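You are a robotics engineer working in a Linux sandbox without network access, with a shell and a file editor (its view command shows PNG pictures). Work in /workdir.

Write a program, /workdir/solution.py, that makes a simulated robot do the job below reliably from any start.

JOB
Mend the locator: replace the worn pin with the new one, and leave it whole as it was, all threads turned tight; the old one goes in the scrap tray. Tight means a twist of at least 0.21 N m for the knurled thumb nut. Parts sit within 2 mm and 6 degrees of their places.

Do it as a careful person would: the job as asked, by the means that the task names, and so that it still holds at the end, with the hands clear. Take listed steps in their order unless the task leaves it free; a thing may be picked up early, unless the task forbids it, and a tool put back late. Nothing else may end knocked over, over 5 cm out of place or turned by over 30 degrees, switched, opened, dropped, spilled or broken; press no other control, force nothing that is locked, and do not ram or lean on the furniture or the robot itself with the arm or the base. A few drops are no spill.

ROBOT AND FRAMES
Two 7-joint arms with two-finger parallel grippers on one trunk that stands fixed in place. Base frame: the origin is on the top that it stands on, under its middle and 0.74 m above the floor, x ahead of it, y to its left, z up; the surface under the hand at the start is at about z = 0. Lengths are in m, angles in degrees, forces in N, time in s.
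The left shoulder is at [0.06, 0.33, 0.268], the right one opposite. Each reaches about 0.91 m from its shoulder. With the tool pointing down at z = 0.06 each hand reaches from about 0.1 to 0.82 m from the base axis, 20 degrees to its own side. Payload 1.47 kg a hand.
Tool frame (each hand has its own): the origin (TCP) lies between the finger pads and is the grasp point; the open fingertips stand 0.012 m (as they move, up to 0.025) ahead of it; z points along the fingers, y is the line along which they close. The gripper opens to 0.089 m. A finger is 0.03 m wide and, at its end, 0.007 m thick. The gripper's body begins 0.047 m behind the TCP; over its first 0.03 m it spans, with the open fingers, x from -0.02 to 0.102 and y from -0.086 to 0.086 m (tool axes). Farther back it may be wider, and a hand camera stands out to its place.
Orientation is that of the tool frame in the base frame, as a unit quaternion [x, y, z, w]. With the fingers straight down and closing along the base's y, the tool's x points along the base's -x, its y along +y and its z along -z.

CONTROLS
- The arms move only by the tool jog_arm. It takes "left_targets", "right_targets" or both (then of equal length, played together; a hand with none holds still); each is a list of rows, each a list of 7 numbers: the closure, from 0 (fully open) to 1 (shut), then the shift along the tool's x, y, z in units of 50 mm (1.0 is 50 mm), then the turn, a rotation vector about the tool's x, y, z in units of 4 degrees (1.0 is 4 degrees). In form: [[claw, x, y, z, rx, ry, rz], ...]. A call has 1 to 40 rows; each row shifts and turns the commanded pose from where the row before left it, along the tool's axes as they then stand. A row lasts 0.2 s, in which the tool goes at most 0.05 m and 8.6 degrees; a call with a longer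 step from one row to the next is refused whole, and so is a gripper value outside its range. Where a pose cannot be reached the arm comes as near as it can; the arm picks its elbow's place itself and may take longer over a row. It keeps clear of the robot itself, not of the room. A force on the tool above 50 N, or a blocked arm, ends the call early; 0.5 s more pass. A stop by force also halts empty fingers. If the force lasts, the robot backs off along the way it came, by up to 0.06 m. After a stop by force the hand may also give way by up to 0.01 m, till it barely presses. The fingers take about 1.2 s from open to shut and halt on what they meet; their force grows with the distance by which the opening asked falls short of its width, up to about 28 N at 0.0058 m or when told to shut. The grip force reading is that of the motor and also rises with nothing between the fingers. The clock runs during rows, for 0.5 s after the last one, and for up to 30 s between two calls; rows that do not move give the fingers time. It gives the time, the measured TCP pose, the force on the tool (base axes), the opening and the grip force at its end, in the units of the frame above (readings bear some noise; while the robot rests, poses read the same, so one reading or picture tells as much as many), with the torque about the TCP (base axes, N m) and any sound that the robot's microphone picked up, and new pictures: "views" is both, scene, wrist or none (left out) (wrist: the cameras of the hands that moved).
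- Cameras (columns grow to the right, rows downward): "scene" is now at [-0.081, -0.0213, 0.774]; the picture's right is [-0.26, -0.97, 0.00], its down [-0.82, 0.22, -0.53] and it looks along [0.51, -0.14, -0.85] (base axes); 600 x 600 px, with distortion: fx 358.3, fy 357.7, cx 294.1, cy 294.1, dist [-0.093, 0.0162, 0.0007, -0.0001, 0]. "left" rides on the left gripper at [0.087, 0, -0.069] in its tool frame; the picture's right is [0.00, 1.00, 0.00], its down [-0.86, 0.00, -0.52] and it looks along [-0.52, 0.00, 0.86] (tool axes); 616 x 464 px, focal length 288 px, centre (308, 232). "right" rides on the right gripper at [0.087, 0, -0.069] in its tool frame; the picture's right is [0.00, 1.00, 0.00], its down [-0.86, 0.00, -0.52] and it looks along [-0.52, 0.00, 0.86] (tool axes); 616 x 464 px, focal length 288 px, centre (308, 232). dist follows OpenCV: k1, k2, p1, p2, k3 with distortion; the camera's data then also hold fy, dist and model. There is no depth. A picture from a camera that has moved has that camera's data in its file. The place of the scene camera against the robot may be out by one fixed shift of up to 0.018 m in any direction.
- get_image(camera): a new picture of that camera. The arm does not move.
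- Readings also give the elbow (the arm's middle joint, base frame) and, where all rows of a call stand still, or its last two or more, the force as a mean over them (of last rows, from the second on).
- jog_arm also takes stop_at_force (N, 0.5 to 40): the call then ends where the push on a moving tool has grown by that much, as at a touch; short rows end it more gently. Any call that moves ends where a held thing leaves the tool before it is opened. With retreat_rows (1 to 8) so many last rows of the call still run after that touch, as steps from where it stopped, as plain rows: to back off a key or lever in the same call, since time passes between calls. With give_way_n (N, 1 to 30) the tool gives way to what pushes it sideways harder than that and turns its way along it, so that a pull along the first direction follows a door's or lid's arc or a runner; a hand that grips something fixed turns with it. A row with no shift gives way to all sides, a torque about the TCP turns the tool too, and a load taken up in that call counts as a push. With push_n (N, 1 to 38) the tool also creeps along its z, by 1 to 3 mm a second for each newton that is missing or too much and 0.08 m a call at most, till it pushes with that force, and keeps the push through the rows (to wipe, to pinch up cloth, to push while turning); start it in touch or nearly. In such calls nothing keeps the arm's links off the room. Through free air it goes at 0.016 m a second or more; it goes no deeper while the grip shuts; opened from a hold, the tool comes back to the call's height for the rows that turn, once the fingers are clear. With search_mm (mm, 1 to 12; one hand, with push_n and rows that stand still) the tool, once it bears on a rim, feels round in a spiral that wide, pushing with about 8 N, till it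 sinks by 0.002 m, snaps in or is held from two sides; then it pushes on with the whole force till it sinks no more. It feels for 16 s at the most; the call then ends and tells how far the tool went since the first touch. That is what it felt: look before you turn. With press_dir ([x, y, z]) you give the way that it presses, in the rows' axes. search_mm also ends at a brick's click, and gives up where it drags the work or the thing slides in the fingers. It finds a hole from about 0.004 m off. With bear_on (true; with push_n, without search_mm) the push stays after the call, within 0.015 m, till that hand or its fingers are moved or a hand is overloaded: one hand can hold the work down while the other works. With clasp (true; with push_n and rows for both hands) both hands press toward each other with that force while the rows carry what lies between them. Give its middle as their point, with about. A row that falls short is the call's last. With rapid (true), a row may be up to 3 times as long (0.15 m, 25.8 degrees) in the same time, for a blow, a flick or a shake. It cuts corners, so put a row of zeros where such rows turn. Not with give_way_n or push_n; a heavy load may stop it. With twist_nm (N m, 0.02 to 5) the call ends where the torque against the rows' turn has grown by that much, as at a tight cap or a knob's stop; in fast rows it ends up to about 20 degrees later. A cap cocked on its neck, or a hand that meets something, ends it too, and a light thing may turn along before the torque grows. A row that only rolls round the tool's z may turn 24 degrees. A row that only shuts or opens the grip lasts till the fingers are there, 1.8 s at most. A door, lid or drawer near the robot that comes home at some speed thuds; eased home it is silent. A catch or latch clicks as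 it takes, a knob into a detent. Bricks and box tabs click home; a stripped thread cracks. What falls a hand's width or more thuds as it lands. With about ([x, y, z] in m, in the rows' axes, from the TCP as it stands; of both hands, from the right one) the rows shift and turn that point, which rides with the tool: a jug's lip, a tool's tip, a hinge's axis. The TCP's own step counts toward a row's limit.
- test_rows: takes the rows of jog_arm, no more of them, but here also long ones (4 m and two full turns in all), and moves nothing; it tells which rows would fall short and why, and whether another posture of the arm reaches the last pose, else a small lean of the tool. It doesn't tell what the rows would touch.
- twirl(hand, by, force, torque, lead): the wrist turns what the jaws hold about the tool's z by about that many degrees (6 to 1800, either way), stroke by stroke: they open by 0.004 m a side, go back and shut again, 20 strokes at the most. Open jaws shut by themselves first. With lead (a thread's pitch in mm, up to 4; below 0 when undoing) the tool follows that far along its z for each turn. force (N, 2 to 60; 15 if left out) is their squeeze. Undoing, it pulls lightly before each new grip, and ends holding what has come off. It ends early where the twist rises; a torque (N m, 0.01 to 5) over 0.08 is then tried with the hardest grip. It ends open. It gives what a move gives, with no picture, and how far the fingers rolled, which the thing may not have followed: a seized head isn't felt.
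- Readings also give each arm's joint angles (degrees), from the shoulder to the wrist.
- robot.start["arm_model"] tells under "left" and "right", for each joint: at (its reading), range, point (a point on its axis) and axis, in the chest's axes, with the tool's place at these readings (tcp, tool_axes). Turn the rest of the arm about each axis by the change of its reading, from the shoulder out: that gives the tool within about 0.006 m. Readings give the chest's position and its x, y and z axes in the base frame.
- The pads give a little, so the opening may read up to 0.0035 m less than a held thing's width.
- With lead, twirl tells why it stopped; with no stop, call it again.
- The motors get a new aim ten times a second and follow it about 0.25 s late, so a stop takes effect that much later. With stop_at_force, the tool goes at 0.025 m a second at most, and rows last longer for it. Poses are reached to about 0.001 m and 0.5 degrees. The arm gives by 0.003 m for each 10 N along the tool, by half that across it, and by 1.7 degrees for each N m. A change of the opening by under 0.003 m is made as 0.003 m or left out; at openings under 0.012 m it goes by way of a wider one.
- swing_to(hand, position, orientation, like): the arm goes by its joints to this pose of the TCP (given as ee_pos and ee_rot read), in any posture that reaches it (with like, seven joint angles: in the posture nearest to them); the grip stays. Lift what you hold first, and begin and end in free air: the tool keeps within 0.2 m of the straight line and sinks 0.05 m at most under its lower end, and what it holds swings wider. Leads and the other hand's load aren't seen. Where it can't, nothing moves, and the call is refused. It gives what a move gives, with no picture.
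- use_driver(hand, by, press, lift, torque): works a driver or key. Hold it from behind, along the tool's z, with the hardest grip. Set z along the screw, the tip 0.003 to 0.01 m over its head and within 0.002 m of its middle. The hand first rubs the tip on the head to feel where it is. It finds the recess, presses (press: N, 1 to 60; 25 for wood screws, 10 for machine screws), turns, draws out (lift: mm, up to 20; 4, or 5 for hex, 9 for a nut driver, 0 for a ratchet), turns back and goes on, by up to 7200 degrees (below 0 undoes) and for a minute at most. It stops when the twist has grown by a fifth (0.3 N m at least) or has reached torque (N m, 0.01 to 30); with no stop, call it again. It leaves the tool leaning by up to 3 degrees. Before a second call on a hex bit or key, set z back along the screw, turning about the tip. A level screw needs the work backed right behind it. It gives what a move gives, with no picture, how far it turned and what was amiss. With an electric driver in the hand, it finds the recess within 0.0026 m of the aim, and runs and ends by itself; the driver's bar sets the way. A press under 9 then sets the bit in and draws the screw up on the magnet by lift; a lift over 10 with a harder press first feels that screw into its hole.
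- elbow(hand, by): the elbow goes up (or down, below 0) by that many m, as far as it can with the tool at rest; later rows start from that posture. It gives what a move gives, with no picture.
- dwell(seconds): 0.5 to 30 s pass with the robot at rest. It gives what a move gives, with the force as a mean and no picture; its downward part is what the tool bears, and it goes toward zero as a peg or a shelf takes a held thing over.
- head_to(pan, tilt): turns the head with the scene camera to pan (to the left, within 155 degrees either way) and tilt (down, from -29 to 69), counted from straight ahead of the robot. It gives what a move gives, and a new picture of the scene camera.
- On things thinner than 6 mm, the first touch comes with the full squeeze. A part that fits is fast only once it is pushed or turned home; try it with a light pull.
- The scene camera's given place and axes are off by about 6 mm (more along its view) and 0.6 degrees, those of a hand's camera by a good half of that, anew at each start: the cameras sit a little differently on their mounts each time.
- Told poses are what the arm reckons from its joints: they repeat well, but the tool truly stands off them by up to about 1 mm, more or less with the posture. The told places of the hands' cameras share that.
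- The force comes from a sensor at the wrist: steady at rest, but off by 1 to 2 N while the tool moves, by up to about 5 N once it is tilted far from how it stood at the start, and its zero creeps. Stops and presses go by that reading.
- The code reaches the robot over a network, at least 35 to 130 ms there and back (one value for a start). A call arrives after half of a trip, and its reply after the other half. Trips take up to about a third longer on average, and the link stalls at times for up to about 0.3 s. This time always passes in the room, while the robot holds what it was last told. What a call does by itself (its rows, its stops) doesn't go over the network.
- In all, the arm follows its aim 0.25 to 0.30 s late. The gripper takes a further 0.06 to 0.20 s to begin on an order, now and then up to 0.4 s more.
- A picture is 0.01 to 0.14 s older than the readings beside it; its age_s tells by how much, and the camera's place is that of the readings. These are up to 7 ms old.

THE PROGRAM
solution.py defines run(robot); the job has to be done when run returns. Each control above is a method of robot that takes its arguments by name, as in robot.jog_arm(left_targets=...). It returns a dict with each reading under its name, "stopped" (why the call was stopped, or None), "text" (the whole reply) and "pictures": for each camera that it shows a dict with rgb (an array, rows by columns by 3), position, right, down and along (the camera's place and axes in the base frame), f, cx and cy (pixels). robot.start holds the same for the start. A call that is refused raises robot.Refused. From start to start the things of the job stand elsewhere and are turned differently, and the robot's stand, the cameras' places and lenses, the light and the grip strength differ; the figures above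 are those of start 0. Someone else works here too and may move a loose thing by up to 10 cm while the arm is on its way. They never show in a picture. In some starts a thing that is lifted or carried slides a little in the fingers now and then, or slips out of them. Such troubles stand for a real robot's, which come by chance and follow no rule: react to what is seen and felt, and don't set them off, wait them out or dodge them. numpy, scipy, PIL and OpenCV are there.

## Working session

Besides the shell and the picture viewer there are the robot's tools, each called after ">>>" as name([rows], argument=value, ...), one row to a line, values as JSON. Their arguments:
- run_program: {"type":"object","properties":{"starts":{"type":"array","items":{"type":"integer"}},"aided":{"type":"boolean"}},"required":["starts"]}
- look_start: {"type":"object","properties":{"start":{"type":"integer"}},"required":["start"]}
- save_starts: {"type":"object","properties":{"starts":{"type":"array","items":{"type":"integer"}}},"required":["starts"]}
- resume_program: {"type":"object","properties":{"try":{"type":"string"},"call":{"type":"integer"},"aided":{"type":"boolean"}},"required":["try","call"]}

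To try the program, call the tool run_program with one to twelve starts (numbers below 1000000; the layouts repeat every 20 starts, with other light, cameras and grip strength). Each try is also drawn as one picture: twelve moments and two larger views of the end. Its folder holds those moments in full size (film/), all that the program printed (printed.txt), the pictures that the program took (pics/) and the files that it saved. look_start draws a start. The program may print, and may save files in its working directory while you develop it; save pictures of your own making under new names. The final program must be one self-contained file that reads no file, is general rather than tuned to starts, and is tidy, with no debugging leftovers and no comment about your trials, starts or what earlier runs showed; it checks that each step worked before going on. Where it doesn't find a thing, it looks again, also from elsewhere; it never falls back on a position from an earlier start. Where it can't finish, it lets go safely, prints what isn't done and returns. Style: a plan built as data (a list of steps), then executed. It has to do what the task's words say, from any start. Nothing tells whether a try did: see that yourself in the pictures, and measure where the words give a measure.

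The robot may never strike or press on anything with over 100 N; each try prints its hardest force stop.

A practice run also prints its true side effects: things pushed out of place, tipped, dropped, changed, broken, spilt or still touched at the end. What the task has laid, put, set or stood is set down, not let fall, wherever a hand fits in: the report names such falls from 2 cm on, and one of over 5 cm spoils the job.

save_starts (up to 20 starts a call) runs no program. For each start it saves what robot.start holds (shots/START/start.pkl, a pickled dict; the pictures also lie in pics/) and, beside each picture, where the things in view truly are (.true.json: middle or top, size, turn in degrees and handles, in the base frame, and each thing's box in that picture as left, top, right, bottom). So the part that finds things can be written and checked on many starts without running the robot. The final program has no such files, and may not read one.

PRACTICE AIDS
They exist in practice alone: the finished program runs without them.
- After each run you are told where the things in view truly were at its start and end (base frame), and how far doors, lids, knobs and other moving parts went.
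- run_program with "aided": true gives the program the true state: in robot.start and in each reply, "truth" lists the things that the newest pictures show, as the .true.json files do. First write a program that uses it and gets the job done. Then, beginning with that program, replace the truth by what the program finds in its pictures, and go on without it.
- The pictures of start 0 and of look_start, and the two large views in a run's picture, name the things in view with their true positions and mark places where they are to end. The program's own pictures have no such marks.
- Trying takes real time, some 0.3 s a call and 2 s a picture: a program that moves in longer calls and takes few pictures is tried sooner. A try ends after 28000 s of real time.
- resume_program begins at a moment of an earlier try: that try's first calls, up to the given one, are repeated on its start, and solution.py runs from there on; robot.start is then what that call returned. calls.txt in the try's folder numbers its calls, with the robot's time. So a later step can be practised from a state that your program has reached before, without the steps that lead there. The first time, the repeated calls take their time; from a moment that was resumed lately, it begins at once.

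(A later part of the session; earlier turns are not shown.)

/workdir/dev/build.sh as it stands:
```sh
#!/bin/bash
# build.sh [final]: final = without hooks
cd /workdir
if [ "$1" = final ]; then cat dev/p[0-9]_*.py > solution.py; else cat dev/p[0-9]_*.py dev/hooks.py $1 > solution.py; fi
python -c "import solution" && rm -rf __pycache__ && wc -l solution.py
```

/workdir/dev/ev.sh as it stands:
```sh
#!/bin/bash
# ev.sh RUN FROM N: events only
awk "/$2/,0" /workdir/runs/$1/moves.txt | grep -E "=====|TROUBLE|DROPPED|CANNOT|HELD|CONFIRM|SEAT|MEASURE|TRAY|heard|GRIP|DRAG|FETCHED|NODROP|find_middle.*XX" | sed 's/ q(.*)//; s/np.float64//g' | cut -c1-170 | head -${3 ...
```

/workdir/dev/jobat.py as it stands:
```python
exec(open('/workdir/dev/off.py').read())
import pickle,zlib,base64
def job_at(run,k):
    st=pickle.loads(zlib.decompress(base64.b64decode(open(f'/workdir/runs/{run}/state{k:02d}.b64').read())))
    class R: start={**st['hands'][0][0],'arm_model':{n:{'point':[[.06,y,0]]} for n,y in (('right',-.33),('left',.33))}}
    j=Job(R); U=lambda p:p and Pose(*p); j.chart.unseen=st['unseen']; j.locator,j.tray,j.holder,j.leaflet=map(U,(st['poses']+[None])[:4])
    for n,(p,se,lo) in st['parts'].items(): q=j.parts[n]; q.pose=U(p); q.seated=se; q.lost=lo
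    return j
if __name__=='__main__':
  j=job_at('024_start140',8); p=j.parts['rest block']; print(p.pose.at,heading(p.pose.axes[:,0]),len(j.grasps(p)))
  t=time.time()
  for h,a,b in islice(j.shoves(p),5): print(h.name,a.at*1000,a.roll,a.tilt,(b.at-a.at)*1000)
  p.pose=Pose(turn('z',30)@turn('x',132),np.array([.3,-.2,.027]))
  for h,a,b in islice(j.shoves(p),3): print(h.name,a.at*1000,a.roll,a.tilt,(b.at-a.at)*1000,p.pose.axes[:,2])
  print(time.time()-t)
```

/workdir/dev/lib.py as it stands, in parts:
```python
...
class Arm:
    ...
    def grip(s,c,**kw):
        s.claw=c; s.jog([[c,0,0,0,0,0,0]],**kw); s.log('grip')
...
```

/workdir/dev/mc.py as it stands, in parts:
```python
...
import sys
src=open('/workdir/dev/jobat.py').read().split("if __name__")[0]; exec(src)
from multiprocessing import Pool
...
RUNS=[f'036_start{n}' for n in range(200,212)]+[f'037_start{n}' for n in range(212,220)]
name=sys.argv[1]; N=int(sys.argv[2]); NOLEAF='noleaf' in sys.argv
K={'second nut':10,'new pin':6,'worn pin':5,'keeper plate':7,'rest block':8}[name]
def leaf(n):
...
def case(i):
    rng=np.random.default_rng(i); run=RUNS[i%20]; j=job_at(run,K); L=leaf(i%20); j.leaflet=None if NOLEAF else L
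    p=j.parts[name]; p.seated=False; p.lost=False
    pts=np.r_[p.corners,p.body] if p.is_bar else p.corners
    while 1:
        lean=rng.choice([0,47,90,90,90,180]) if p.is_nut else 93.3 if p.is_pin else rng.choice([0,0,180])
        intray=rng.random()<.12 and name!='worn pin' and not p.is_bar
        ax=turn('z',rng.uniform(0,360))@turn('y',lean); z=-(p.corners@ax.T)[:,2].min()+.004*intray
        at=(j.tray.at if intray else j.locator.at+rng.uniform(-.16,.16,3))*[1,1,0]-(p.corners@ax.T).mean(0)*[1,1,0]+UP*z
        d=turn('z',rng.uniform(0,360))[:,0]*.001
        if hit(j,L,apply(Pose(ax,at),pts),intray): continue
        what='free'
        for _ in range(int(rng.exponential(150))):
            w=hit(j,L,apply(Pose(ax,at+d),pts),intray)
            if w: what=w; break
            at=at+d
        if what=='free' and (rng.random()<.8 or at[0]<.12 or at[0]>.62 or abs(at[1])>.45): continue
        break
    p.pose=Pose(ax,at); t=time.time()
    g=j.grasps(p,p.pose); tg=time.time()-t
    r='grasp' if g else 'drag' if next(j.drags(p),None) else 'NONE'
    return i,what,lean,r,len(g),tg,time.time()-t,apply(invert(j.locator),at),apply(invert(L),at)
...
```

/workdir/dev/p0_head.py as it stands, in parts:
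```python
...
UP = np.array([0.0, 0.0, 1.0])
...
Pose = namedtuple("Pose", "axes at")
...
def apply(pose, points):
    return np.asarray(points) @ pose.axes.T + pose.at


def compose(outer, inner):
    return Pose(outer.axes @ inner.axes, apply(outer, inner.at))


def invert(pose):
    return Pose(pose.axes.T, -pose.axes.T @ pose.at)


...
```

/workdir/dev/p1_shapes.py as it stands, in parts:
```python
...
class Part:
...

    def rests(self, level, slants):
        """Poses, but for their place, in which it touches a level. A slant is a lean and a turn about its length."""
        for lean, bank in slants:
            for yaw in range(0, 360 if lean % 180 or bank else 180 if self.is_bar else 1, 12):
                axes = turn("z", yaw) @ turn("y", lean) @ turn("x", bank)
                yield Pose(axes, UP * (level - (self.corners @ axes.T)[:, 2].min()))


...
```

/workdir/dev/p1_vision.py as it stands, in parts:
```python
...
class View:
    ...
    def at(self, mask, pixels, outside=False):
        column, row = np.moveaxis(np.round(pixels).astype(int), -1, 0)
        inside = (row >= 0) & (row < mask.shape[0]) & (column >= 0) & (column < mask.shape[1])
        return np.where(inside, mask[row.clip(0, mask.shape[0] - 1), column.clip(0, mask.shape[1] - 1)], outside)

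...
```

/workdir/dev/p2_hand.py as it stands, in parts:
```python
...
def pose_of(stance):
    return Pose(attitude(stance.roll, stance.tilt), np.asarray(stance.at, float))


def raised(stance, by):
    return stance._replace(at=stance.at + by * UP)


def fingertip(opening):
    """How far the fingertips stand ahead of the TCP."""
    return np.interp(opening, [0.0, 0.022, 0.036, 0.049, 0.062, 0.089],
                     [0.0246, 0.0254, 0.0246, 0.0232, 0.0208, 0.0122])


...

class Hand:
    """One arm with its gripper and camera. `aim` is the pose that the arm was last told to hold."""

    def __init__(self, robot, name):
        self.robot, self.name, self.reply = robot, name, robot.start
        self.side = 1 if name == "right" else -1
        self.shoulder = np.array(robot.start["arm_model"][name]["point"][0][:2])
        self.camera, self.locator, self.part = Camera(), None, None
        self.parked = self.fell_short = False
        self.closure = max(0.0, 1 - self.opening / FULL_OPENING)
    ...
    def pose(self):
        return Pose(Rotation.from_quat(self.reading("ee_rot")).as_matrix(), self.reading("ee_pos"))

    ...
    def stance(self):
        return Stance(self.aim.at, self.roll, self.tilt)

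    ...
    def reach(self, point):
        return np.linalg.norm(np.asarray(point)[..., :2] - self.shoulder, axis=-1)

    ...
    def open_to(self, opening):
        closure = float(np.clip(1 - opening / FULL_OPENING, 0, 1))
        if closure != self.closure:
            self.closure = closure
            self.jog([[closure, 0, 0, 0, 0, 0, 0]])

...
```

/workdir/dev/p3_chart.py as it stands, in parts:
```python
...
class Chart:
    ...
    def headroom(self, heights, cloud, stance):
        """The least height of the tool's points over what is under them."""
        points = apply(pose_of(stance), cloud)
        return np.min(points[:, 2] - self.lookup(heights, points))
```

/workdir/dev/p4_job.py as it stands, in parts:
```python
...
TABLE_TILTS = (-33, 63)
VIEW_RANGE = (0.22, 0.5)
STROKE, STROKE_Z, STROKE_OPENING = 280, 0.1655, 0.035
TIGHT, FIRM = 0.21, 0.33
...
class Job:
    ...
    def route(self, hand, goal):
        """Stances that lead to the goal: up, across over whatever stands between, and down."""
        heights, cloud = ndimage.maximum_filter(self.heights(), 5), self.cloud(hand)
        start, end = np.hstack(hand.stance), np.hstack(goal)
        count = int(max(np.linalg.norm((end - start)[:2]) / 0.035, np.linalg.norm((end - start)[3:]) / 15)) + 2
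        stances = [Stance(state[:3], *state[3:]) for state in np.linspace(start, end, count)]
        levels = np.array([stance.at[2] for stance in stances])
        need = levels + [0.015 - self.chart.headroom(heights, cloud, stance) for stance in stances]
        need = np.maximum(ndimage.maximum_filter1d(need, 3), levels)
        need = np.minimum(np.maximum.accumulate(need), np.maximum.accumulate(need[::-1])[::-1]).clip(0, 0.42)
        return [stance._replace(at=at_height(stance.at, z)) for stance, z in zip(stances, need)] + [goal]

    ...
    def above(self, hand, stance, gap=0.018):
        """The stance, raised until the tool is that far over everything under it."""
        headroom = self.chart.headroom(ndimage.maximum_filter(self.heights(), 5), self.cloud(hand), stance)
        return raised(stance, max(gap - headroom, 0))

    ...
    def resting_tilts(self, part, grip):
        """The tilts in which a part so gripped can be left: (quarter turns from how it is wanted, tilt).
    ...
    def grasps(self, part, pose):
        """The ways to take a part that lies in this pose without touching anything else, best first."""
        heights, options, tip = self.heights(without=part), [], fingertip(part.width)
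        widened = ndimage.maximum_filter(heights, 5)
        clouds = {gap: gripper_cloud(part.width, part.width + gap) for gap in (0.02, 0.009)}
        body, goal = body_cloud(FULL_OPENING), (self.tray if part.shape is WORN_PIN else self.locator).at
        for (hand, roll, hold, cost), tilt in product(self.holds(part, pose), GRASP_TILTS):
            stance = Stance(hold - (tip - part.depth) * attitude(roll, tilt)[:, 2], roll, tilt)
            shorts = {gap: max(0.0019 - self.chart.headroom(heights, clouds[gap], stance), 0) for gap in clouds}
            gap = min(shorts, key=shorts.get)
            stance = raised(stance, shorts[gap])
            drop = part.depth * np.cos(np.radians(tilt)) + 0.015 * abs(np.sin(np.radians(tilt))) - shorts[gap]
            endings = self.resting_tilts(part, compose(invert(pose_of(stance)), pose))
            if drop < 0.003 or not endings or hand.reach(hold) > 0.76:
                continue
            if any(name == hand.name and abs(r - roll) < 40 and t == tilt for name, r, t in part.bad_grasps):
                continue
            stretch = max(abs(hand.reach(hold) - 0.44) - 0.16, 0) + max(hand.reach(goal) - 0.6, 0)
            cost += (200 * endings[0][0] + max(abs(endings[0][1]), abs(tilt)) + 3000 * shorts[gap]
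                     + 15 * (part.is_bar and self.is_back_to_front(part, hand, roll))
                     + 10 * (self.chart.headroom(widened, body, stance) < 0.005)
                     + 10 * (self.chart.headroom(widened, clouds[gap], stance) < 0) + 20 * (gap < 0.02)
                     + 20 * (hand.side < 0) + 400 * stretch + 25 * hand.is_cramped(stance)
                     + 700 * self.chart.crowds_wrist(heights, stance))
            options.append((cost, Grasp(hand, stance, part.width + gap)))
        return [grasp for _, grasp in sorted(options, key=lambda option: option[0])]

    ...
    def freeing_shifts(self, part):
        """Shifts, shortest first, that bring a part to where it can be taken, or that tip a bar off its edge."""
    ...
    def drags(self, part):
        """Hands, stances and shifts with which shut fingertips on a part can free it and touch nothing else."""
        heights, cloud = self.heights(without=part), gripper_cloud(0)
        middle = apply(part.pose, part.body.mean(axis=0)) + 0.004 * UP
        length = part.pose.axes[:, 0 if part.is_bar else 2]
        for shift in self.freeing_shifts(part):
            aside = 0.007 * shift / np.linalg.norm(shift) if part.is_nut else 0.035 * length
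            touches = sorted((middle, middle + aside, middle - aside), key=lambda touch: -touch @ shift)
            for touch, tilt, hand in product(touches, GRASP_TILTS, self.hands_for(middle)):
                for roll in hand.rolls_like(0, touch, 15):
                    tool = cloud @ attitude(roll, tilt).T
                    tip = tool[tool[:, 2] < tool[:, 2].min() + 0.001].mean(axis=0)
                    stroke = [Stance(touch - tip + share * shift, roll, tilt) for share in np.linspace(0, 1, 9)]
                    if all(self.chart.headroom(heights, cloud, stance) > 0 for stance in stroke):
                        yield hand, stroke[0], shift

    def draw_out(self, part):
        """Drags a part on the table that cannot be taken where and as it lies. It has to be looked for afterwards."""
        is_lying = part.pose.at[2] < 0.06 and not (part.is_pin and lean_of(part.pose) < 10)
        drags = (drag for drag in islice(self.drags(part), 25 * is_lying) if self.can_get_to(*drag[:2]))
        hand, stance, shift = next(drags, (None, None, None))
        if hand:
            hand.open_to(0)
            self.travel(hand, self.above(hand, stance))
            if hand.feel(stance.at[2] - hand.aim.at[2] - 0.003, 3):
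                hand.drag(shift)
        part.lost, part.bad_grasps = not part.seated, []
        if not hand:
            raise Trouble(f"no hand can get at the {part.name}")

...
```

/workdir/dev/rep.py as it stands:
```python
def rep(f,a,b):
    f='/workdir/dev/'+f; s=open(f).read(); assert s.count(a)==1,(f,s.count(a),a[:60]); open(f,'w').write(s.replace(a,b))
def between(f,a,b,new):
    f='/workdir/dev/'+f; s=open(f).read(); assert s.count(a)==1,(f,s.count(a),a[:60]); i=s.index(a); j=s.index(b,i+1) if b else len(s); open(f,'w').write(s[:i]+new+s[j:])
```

```bash
cd /workdir; awk '/^\[85[0-9]\]/,/^\[87[0-9]\]/' runs/047_start4005/moves.txt | cut -c1-220; awk '/^\[46[0-9]\]/,/^\[48[0-9]\]/' runs/047_start4005/moves.txt | cut -c1-220 | head -12;  awk '/^\[109[0-9]\]/,/^\[112[0-9]\]/' runs/047_start4005/moves.txt | cut -c1-220 | head -32
```

```text
[851] open_to<draw_out<approach r (411.3 43.0 128.0) r-121.8 t0.4 F(0.3 0.3 -0.4) T-0.01 w0.0 q(37 15 11 115 -4 50 108)  
[860] travel<draw_out<approach r (412.6 35.2 74.7) r-15.2 t0.5 F(-0.3 -0.2 -0.4) T-0.01 w0.0 q(14 24 34 118 -19 44 -136)  
[862] feel<draw_out<approach r (413.3 35.4 51.8) r-15.1 t0.4 F(0.3 -0.1 0.4) T-0.01 w0.0 q(15 26 32 118 -21 41 -134) stopped in row 8 (right hand): t 
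[862] DRAG (-10 -17 0) r-15 t0
[864] drag<draw_out<approach r (408.1 21.4 49.5) r-15.1 t-0.2 F(0.3 -0.2 -0.9) T-0.01 w0.9 q(13 24 33 122 -21 38 -135) stopped in row 8 (right hand): t 
[866] drag<draw_out<approach r (408.2 21.8 89.0) r-14.9 t-0.2 F(0.4 -0.2 -0.6) T-0.01 w0.0 q(10 19 36 122 -16 44 -138)  
[868] travel<views_round<likely_places r (416.7 45.2 270.9) r23.7 t-0.2 F(-0.1 -0.2 -0.5) T-0.02 w0.0 q(14 10 36 100 -6 72 -106)  
[868] VIEW 132 views_round<likely_places<search
[873] travel<views_round<likely_places r (416.6 45.6 270.5) r163.9 t-0.2 F(0.3 0.0 -0.6) T-0.01 w0.0 q(24 9 25 100 -4 72 33)  
[460] open_to<draw_out<approach r (336.7 98.8 225.8) r-2.1 t0.1 F(-0.3 0.2 -0.2) T0.00 w0.0 q(-13 45 92 105 -46 80 -93)  
[464] travel<draw_out<approach r (416.7 32.8 115.2) r90.3 t0.1 F(0.5 0.1 -0.2) T0.00 w0.0 q(-16 36 69 115 -40 58 -17)  
[469] feel<draw_out<approach r (416.6 33.7 42.7) r90.3 t0.2 F(0.2 -0.2 0.9) T0.00 w0.0 q(-9 42 60 116 -49 51 -12) stopped in row 20 (right hand):  
[469] DRAG (-0 -40 0) r90 t0
[472] drag<draw_out<approach r (417.6 -1.3 42.3) r90.0 t1.1 F(-0.9 3.6 11.6) T-0.01 w0.0 q(-16 39 61 122 -48 47 -14)  
[473] drag<draw_out<approach r (416.6 -7.0 75.7) r90.2 t0.2 F(0.3 0.2 -0.3) T-0.01 w0.0 q(-21 35 67 123 -43 50 -18)  
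[476] travel<views_round<likely_places r (415.6 39.9 269.9) r23.7 t0.0 F(-0.1 0.4 -0.3) T-0.01 w0.0 q(-23 39 91 99 -39 83 -83)  
[476] VIEW 71 views_round<likely_places<search
[482] travel<views_round<likely_places r (416.0 39.9 270.0) r163.7 t-0.2 F(0.0 0.1 -0.5) T-0.01 w0.0 q(-13 16 66 101 -14 73 40)  
[1090] feel<lower<set_down r (345.3 -189.0 26.0) r75.5 t59.6 F(0.6 -1.4 -0.3) T0.03 w26.1 q(-78 49 63 150 14 38 -130) stopped in row 4 (right hand): t 
[1091] open_to<let_go<lower r (345.3 -189.0 26.0) r75.5 t59.6 F(0.7 -1.2 -1.1) T0.04 w44.4 q(-78 49 63 150 14 38 -130)  
[1092] let_go<lower<set_down r (345.2 -188.5 68.1) r75.6 t59.6 F(0.5 -1.2 -1.4) T0.02 w44.4 q(-87 45 74 152 16 42 -127)  
[1092] VIEW 173 set_down<fetch
[1092] CONFIRM first nut True ov0.90 sh0.97 d(-0.5 1.5 0.0) (340.6 -171.6 0.0) yaw-147.5 up(-0.00 0.00 1.00) ERR(0.6 0.4 0.0) yaw-4.5 ttilt0
[1094] open_to<approach<take r (345.4 -188.4 68.0) r75.5 t59.8 F(0.8 -1.2 -1.3) T0.05 w48.3 q(-87 45 74 152 16 42 -127)  
[1097] travel<approach<take r (340.6 -171.3 58.8) r75.2 t0.2 F(0.0 -0.3 -0.3) T-0.02 w48.3 q(-112 10 139 158 -13 30 -66)  
[1097] VIEW 174 approach<take<fetch
[1097] CONFIRM first nut True ov0.97 sh0.99 d(-0.3 -0.3 0.0) (340.4 -171.9 0.0) yaw-147.5 up(-0.00 0.00 1.00) ERR(0.4 0.1 0.0) yaw-4.5 ttilt0
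[1098] settle<take<fetch r (340.6 -171.3 58.9) r75.2 t0.3 F(0.0 -0.2 -0.3) T-0.02 w48.3 q(-112 11 139 158 -13 30 -66)  
[1100] feel<take<fetch r (340.6 -171.9 27.3) r75.2 t0.3 F(0.3 -0.3 0.1) T-0.01 w48.3 q(-107 2 136 159 -3 22 -74)  
[1101] settle<take<fetch r (340.7 -171.7 27.4) r75.2 t0.3 F(0.0 -0.3 -0.1) T-0.02 w48.3 q(-107 2 136 159 -3 22 -73)  
[1102] open_to<take<fetch r (340.6 -171.7 27.5) r75.2 t0.3 F(0.0 -0.5 0.3) T-0.01 w25.5 q(-107 2 136 159 -3 22 -73)  
[1102] GRIP first nut w25.5 r75 t0
[1102] VIEW 175 note_grip<take<fetch
[1102] HELD first nut 0.98 d(-0.1 0.0 -0.0) hold(-0.3 0.0 15.5) lean0.3 ERR(-0.4 0.0 0.0) yaw-4.5 ttilt0
[1104] feel<take<fetch r (341.3 -171.6 45.4) r75.2 t0.2 F(-0.2 -0.6 -1.0) T-0.02 w26.1 q(-109 7 136 159 -11 27 -68)  
[1104] VIEW 176 check_grip<take<fetch
[1104] HELD first nut 1.00 d(-0.0 0.0 11.1) hold(-0.3 0.0 26.6) lean0.4 ERR(0.4 3.2 4.8) yaw-2.5 ttilt21
[1104] FETCHED first nut
[1104] TROUBLE the right hand lost what it held
[1105] travel<set_down r (341.5 -171.3 47.1) r75.2 t0.2 F(-0.4 -0.5 0.4) T-0.02 w12.3 q(-113 7 141 159 -10 27 -69) stopped in row 1 (right hand): t 
[1106] feel<recover r (341.0 -171.9 56.6) r75.2 t0.3 F(-0.2 -0.1 -1.3) T-0.02 w12.3 q(-114 10 141 159 -12 30 -67)  
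[1106] FETCHED first nut
[1107] travel<set_down r (342.6 -171.9 53.7) r75.2 t0.2 F(0.3 -0.1 -0.8) T-0.01 w12.3 q(-113 9 140 158 -11 29 -68)  
[1108] feel<lower<set_down r (342.5 -172.3 47.1) r75.2 t0.2 F(-0.1 -0.8 -0.1) T-0.02 w12.3 q(-112 7 139 159 -10 27 -69) stopped in row 4 (right hand): t 
[1110] open_to<let_go<lower r (342.5 -172.3 47.1) r75.2 t0.2 F(-0.1 -0.5 -0.4) T-0.02 w43.5 q(-112 7 139 159 -10 27 -69)  
[1111] let_go<lower<set_down r (342.6 -172.9 68.8) r75.2 t0.8 F(0.2 -0.3 -0.6) T-0.02 w43.5 q(-114 13 140 158 -14 33 -66)  
[1111] VIEW 177 set_down
[1111] CONFIRM first nut False ov0.28 sh0.08 d(0.0 0.0 0.0) (342.6 -172.5 0.0) yaw-147.5 up(0.00 0.00 1.00) ERR(-3.4 16.5 -4.0) yaw-70.5 ttilt90
[1111] ===== drop 4 corner calls 739
[1114] unwind<park<make_way r (343.9 -173.7 400.6) r75.0 t0.7 F(0.3 0.0 -0.1) T-0.02 w43.5 q(-116 32 156 114 -12 95 -63)  
```

```bash
cd /workdir; python - <<'E'
exec(open('dev/rep.py').read())
rep('p1_shapes.py','''    def rests(self, level, slants):''','''    def has_failed(self, hand, roll, tilt):
        return any(name == hand.name and abs(r - roll) < 40 and t == tilt for name, r, t in self.bad_grasps)

    def rests(self, level, slants):''')
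rep('p2_hand.py','''class Hand:
''','''def squirts_out(part, grip):
    """Whether jaws that shut on a nut's rim would miss the line along which it is widest."""
    x, _, z = apply(grip, part.hold + np.linspace(-0.005, 0.005, 5)[:, None] * UP).T
    return part.is_nut and abs(grip.axes[1, 2]) < 0.9 and all((np.abs(x) > 0.013) | (z > fingertip(part.width) - 0.002))


class Hand:
''')
rep('p4_job.py','''            endings = self.resting_tilts(part, compose(invert(pose_of(stance)), pose))
            if drop < 0.003 or not endings or hand.reach(hold) > 0.76:
                continue
            if any(name == hand.name and abs(r - roll) < 40 and t == tilt for name, r, t in part.bad_grasps):
                continue
''','''            grip = compose(invert(pose_of(stance)), pose)
            endings = self.resting_tilts(part, grip)
            if drop < 0.003 or not endings or squirts_out(part, grip):
                continue
            if hand.reach(hold) > 0.76 or part.has_failed(hand, roll, tilt):
                continue
''')
rep('p4_job.py','''                    if all(self.chart.headroom(heights, cloud, stance) > 0 for stance in stroke):
''','''                    is_clear = all(self.chart.headroom(heights, cloud, stance) > 0 for stance in stroke)
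                    if is_clear and not part.has_failed(hand, roll, tilt):
''')
rep('p4_job.py','''        if hand:
            hand.open_to(0)
''','''        if hand:
            part.bad_grasps.append((hand.name, stance.roll, stance.tilt))
            hand.open_to(0)
''')
rep('p4_job.py','''        return raised(stance, max(gap - headroom, 0))''','''        return raised(stance, max(min(gap - headroom, CEILING - stance.at[2]), 0))''')
rep('p4_job.py','''[::-1]).clip(0, 0.42)''','''[::-1]).clip(0, CEILING)''')
rep('p4_job.py','''VIEW_RANGE = (0.22, 0.5)
''','''VIEW_RANGE, CEILING = (0.22, 0.5), 0.42
''')
E
dev/build.sh; cat /tmp/lint.py | head -40; python /tmp/lint.py; time python dev/mc.py "second nut" 120 v
```

```text
1756 solution.py
import ast,re,collections
s=open('/workdir/solution.py').read()
for i,l in enumerate(s.split('\n'),1):
    if len(l)>120: print('long',i,len(l),l.strip()[:60])
    if l!=l.rstrip(): print('trail',i)
print('triple blank',[s[:m.start()].count('\n') for m in re.finditer(r'\n\n\n\n',s)])
t=ast.parse(s); used=collections.Counter()
for n in ast.walk(t):
    if isinstance(n,ast.Name) and isinstance(n.ctx,ast.Load): used[n.id]+=1
    if isinstance(n,ast.Attribute) and isinstance(n.ctx,ast.Load): used[n.attr]+=1
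for n in ast.walk(t):
    names=[]
    if isinstance(n,(ast.FunctionDef,ast.ClassDef)): names=[n.name]
    if isinstance(n,ast.Name) and isinstance(n.ctx,ast.Store): names=[n.id]
    if isinstance(n,ast.Attribute) and isinstance(n.ctx,ast.Store): names=[n.attr]
    if isinstance(n,ast.alias): names=[(n.asname or n.name)]
    for x in names:
        if not used[x] and x not in('_','__init__','run'): print('unused',x,n.lineno)
for f in ast.walk(t):
    if isinstance(f,ast.FunctionDef):
        ld={n.id for n in ast.walk(f) if isinstance(n,ast.Name) and isinstance(n.ctx,ast.Load)}
        st={n.id for n in ast.walk(f) if isinstance(n,ast.Name) and isinstance(n.ctx,ast.Store)}|{a.arg for a in f.args.args}
        if st-ld-{'_'}: print('local unused',f.name,st-ld-{'_'})
long 1678 373 _log(f"{_who()} {n[0]} {_f(s.pose.at*1000)} r{wrap(90-headin
long 1687 306 print(_json.dumps(dict(n=_n[0],who=_who(),hand=s.name,time=_
long 1706 214 _log(f"HELD {part.name} {sh:.2f} d{_f((apply(g,part.hold)-ap
long 1709 214 b=part.pose; ok=_c(s,view,part); _log(f"CONFIRM {part.name} 
long 1715 122 r=_s(view,part,seat,others); _log(f"SEAT {part.name} rise{r[
long 1717 121 r=_c(views,rough); _log('CAL',f'{r.score:.2f}',_ps(r.pose),_
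long 1719 189 r=_m(views,part,point,levels,vac); _log('MEASURE',part.name,
long 1727 158 cv2.imwrite(f'chart{PLAN.index(step):02d}.png',cv2.applyColo
long 1742 157 hands=[(h.reply|{'pictures':None},h.shoulder,h.camera.mount,
long 1752 146 _FROM[0]=st['k']; _CALLS[0]=st['calls']; j.chart.unseen=st['
long 1754 129 h.reply,h.shoulder,h.camera.mount,h.camera.table,l,h.parked,
triple blank []
unused _time 1658
unused _TR 1661
unused __getattr__ 1735
local unused at {'self'}
local unused cloud {'self'}
local unused confirm {'self'}
local unused resting_tilts {'self'}
local unused stance_for {'self'}
local unused foot {'self'}
local unused comes_off {'self'}
base {'grasp': 37, 'drag': 2, 'NONE': 0}
free {'grasp': 24, 'drag': 0, 'NONE': 4}
holder {'grasp': 4, 'drag': 2, 'NONE': 0}
intray {'grasp': 15, 'drag': 4, 'NONE': 1}
leaflet {'grasp': 11, 'drag': 1, 'NONE': 0}
tray {'grasp': 13, 'drag': 2, 'NONE': 0}
time 0.5315589785575867 36.007704734802246
8 intray 0 NONE [-336.89  -80.36    4.  ] [-102.56 -266.06    4.  ]
15 leaflet 90 drag [  25.16 -110.54   14.  ] [ -12.7  -107.63   14.  ]
20 intray 0 drag [-322.56  -83.42    4.  ] [ -71.9  -452.58    4.  ]
22 intray 47 drag [-309.     39.25   10.15] [-238.6  -347.67   10.15]
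49 free 90 NONE [210.32 199.44  14.  ] [-329.39  170.51   14.  ]
54 tray 47 drag [-135.89  -19.84    6.15] [-175.75 -216.01    6.15]
68 holder 90 drag [175.87 -59.07  14.  ] [-193.54  239.01   14.  ]
79 free 180 NONE [-246.54   22.76   22.  ] [-199.   -197.52   22.  ]
80 intray 180 drag [-317.57  -76.94   22.  ] [ -78.47 -447.69   22.  ]
84 base 0 drag [-23.65 -64.3    0.  ] [ -78.84 -124.66    0.  ]
89 base 0 drag [ 48.95 -64.38   0.  ] [-81.23 -14.03   0.  ]
92 free 90 NONE [-293.85  -83.66   18.  ] [ -95.28 -286.69   18.  ]
94 tray 90 drag [-121.73  -20.45   14.  ] [-175.6  -201.84   14.  ]
100 free 90 NONE [-296.87 -122.22   18.  ] [ -33.53 -426.25   18.  ]
104 holder 180 drag [163.68 -80.7   18.  ] [-29.81  56.88  18.  ]
108 intray 0 drag [-234.52  -49.35    4.  ] [-147.23 -168.88    4.  ]
real	1m40.883s
user	3m2.455s
sys	0m0.229s
```

```bash
cd /workdir; for r in 4004 4006 4001; do echo "#### $r"; dev/ev.sh 047_start$r "drop 0" 400 | grep -E "=====|TROUBLE|DROPPED|MEASURE|DRAG|heard|NODROP" | cut -c1-150| head -32; done
```

```text
#### 4004
[220] ===== drop 0 leaflet calls 116
[238] DROPPED first nut leaflet (424 -11 4) from 54 tilt 0
[240] ===== fetch 0 leaflet calls 131
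[262] MEASURE first nut (434.9 -103.7 14.0) (0) 0.85 (438.0 -93.9 14.0) yaw-18.0 up(-0.31 -0.95 0.00) ERR(-0.8 -0.5 1.0) yaw2.0 ttilt90
[280] TROUBLE the fingers met something on their way to the first nut
[324] ===== drop 1 base calls 192
[345] DROPPED first nut base (233 3 4) from 115 tilt 50
[346] open_to r (215.6 15.9 140.4) r-142.5 t49.9 F(0.4 -1.4 0.1) T0.10 w36.0  heard: thud
[347]  r (215.9 15.7 158.5) r-142.5 t49.9 F(0.4 -1.3 0.0) T0.09 w36.0  heard: thud
[347] ===== fetch 1 base calls 209
[359] MEASURE first nut (284.8 -0.3 104.0) (0 30 116 132 138 142) None
[386] MEASURE first nut (577.6 326.8 14.0) (0) None
[399] MEASURE first nut (359.1 56.8 11.3) (0 14) None
[410] MEASURE first nut (224.9 8.6 0.0) (0 14 30) None
[453] MEASURE first nut (477.2 33.3 11.3) (0) None
[465] MEASURE first nut (492.0 -7.8 14.0) (0) None
[480] MEASURE first nut (303.3 238.3 14.0) (0 28) 0.26 (338.8 210.3 42.0) yaw-6.2 up(-0.11 -0.99 0.00) ERR(52.8 159.3 -99.0) yaw83.8 ttilt0
[517] MEASURE first nut (305.4 168.3 14.0) (0 28) 0.24 (349.2 201.0 42.0) yaw-78.9 up(-0.98 -0.19 0.00) ERR(55.4 157.3 -99.0) yaw11.1 ttilt0
[541] MEASURE first nut (445.6 -264.7 -0.0) (0 4) None
[541] TROUBLE the first nut was not found
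[563] MEASURE first nut (284.8 -0.3 104.0) (0 30 116 132 138 142) None
[590] MEASURE first nut (578.6 327.6 14.0) (0) None
[603] MEASURE first nut (361.2 58.9 11.3) (0 14) None
[616] MEASURE first nut (224.9 8.6 0.0) (0 14 30) None
[653] MEASURE first nut (477.2 35.0 11.3) (0) None
[665] MEASURE first nut (492.0 -8.1 14.0) (0) None
[705] MEASURE first nut (303.7 173.1 14.0) (0 28) 0.24 (329.3 192.7 42.0) yaw-59.6 up(0.86 0.51 -0.00) ERR(52.1 155.3 -99.0) yaw30.4 ttilt0
[729] MEASURE first nut (445.2 -266.9 -0.0) (0 4) None
[729] TROUBLE the first nut was not found
[751] MEASURE first nut (284.8 -0.3 104.0) (0 30 116 132 138 142) None
[776] MEASURE first nut (351.9 218.9 14.0) (0 28 33 98) 0.22 (343.9 191.3 42.0) yaw29.7 up(-0.50 0.87 0.00) ERR(54.5 157.1 -99.0) yaw-60.3 ttilt0
[790] MEASURE first nut (352.5 261.9 14.0) (0 28) 0.27 (340.1 209.5 42.0) yaw177.5 up(-0.04 -1.00 -0.00) ERR(54.7 158.5 -99.0) yaw87.5 ttilt0
#### 4006
[221] ===== drop 0 leaflet calls 116
[239] DROPPED first nut leaflet (425 65 4) from 39 tilt 30
[241] ===== fetch 0 leaflet calls 132
[262] MEASURE first nut (391.5 67.4 10.5) (0) 0.89 (391.3 67.5 18.0) yaw179.5 up(-0.00 -0.00 -1.00) ERR(-0.7 0.5 0.0) yaw-30.5 ttilt180
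[328] MEASURE first nut (375.6 -334.3 10.5) (0) 0.91 (375.2 -333.2 0.0) yaw0.6 up(-0.00 0.00 1.00) ERR(0.2 -0.2 0.0) yaw-79.4 ttilt0
[352] ===== drop 1 base calls 202
[369] DROPPED first nut base (296 111 4) from 73 tilt 0
[371] ===== fetch 1 base calls 217
[394] MEASURE first nut (317.4 113.0 14.0) (0) 0.83 (310.2 112.3 14.0) yaw-90.7 up(1.00 -0.01 0.00) ERR(-0.8 0.2 1.0) yaw-1.7 ttilt90
[503] ===== drop 2 leaflet calls 326
[519] DROPPED first nut leaflet (415 273 4) from 104 tilt 0
[521] ===== fetch 2 leaflet calls 342
[556] MEASURE first nut (270.3 258.3 14.0) (0) 0.91 (272.4 252.3 14.0) yaw21.0 up(-0.36 0.93 0.00) ERR(0.1 0.7 1.0) yaw0.0 ttilt90
[634] ===== drop 3 trayout calls 417
[649] DROPPED first nut trayout (304 -213 4) from 42 tilt 50
[651] ===== fetch 3 trayout calls 432
[674] MEASURE first nut (330.8 -209.6 14.0) (0) 0.85 (324.0 -214.0 14.0) yaw-64.7 up(0.90 0.43 -0.00) ERR(0.2 -0.2 1.0) yaw-1.7 ttilt90
[780] ===== drop 4 corner calls 539
[791] NODROP corner
[791] ===== fetch 4 corner calls 560
[799] ===== drop 5 holder calls 567
[815] DROPPED first nut holder (275 319 4) from 101 tilt 0
[817] ===== fetch 5 holder calls 582
[851] MEASURE first nut (278.5 303.3 10.5) (0 28) 0.85 (278.5 302.9 18.0) yaw179.2 up(0.00 -0.00 -1.00) ERR(0.5 -0.1 0.0) yaw66.2 ttilt180
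[888] MEASURE first nut (277.7 302.8 10.5) (0 28) 0.82 (277.8 302.9 18.0) yaw-178.6 up(-0.00 -0.00 -1.00) ERR(-0.2 -0.1 0.0) yaw68.4 ttilt180
#### 4001
[214] ===== drop 0 leaflet calls 118
[230] DROPPED first nut leaflet (482 34 4) from 42 tilt 30
[232] ===== fetch 0 leaflet calls 133
[259] MEASURE first nut (406.4 81.9 11.3) (0 14) 0.54 (404.5 84.9 18.0) yaw-179.2 up(-0.00 0.00 -1.00) ERR(-0.5 -0.1 0.0) yaw-42.2 ttilt180
[270] DRAG (20 0 0) r150 t-15
[293] MEASURE first nut (414.5 87.7 10.5) (0 14) 0.79 (414.5 87.4 18.0) yaw-179.4 up(-0.00 0.00 -1.00) ERR(0.5 0.4 0.0) yaw-44.4 ttilt180
[379] ===== drop 1 base calls 245
[400] DROPPED first nut base (270 72 4) from 112 tilt 60
[401] open_to r (269.8 95.3 135.7) r-90.7 t60.3 F(0.4 -0.1 -0.2) T0.07 w36.0  heard: thud
[402] ===== fetch 1 base calls 262
[414] MEASURE first nut (335.1 50.2 104.0) (0 30 116 132 138 142) None
[436] MEASURE first nut (87.4 6.2 14.0) (0 2) 0.96 (94.5 13.9 14.0) yaw124.7 up(-0.82 -0.57 0.00) ERR(1.1 1.8 1.0) yaw-3.3 ttilt90
[494] MEASURE first nut (373.2 -389.0 14.0) (0) 0.86 (380.1 -390.1 14.0) yaw83.5 up(-0.99 0.11 0.00) ERR(0.2 -0.1 1.0) yaw0.5 ttilt90
[578] ===== drop 2 leaflet calls 394
[595] DROPPED first nut leaflet (479 1 4) from 46 tilt 0
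[597] ===== fetch 2 leaflet calls 409
[628] MEASURE first nut (405.7 -28.8 14.0) (0 14) 0.94 (403.4 -37.7 14.0) yaw-1.6 up(0.03 1.00 -0.00) ERR(-0.4 0.3 1.0) yaw-1.6 ttilt90
[694] ===== drop 3 trayout calls 481
[708] DROPPED first nut trayout (364 -243 4) from 43 tilt 60
[710] ===== fetch 3 trayout calls 497
[733] MEASURE first nut (299.4 -265.0 14.0) (0) 0.89 (299.0 -258.5 14.0) yaw-172.0 up(0.14 -0.99 0.00) ERR(0.2 -0.4 1.0) yaw-1.0 ttilt90
[782] ===== drop 4 corner calls 552
[798] DROPPED first nut corner (381 -202 4) from 41 tilt 30
[800] ===== fetch 4 corner calls 569
[823] MEASURE first nut (400.9 -238.5 11.3) (0 4 35) 0.89 (400.6 -241.7 22.0) yaw179.0 up(0.00 0.00 -1.00) ERR(-0.4 0.3 0.0) yaw-35.0 ttilt180
[912] ===== drop 5 holder calls 662
[929] DROPPED first nut holder (407 286 4) from 100 tilt 0
[931] ===== fetch 5 holder calls 677
[960] MEASURE first nut (414.1 392.8 10.5) (0) 0.93 (414.7 391.2 18.0) yaw-179.2 up(-0.00 0.00 -1.00) ERR(-0.3 0.2 0.0) yaw-45.2 ttilt180
```

```bash
cd /workdir; cat > /tmp/dbg.py <<'E'
import sys
sys.argv=['mc.py','second nut','0']
src=open('/workdir/dev/mc.py').read().split("if __name__")[0].replace("p.pose=Pose(ax,at); t=time.time()","p.pose=Pose(ax,at); return j,p")
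exec(src)
for i in (8,49,79,92,100):
    j,p=case(i); l=compose(invert(j.tray),p.pose)
    print(i,RUNS[i%20],'tray',j.tray.at.round(3),'in tray',(apply(l,p.hold)*1000).round(),'axis',l.axes[:,2].round(2),'abs',p.pose.at.round(3), 'worn',j.parts['worn pin'].pose and (apply(compose(invert(j.tray),j.parts['worn pin'].pose),[[0,0,0],[0,0,.09]])*1000).round().tolist(), 'shifts',len(list(islice(j.freeing_shifts(p),3))))
E
python /tmp/dbg.py
```

```text
Traceback (most recent call last):
  File "/tmp/dbg.py", line 4, in <module>
    exec(src)
    ~~~~^^^^^
  File "<string>", line 3
    src=open('/workdir/dev/jobat.py').read().split("
                                                   ^
SyntaxError: unterminated string literal (detected at line 3)
```

```bash
cd /workdir; sed -i 's/.split("if __name__")\[0\].replace/.rsplit("if __name__",1)[0].replace/' /tmp/dbg.py; python /tmp/dbg.py
```

```text
8 036_start208 tray [ 0.33 -0.33 -0.  ] in tray [-54.  25.  16.] axis [0. 0. 1.] abs [ 0.31 -0.39  0.  ] worn [[48.0, 3.0, 16.0], [-42.0, 3.0, 11.0]] shifts 0
49 036_start209 tray [ 0.32 -0.1  -0.  ] in tray [273. 359.  14.] axis [-0.5   0.87  0.  ] abs [0.14 0.31 0.01] worn [[42.0, 20.0, 16.0], [-35.0, -25.0, 11.0]] shifts 3
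79 037_start219 tray [ 0.26 -0.09 -0.  ] in tray [-6. -9. 10.] axis [-0. -0. -1.] abs [ 0.26 -0.1   0.02] worn [[-40.0, -23.0, 16.0], [39.0, 21.0, 11.0]] shifts 3
92 037_start212 tray [ 0.32 -0.29 -0.  ] in tray [ 8.  1. 18.] axis [0.98 0.2  0.  ] abs [ 0.32 -0.29  0.02] worn [[47.0, -2.0, 16.0], [-43.0, -2.0, 11.0]] shifts 3
100 036_start200 tray [ 0.41 -0.34 -0.  ] in tray [-1.  3. 18.] axis [0.71 0.71 0.  ] abs [ 0.41 -0.35  0.02] worn [[48.0, -2.0, 16.0], [-42.0, -2.0, 11.0]] shifts 3
```

```bash
cd /workdir; dev/build.sh; mkdir -p dev/bak_b; cp dev/p[0-9]_*.py dev/bak_b/
```

```text
1756 solution.py
```

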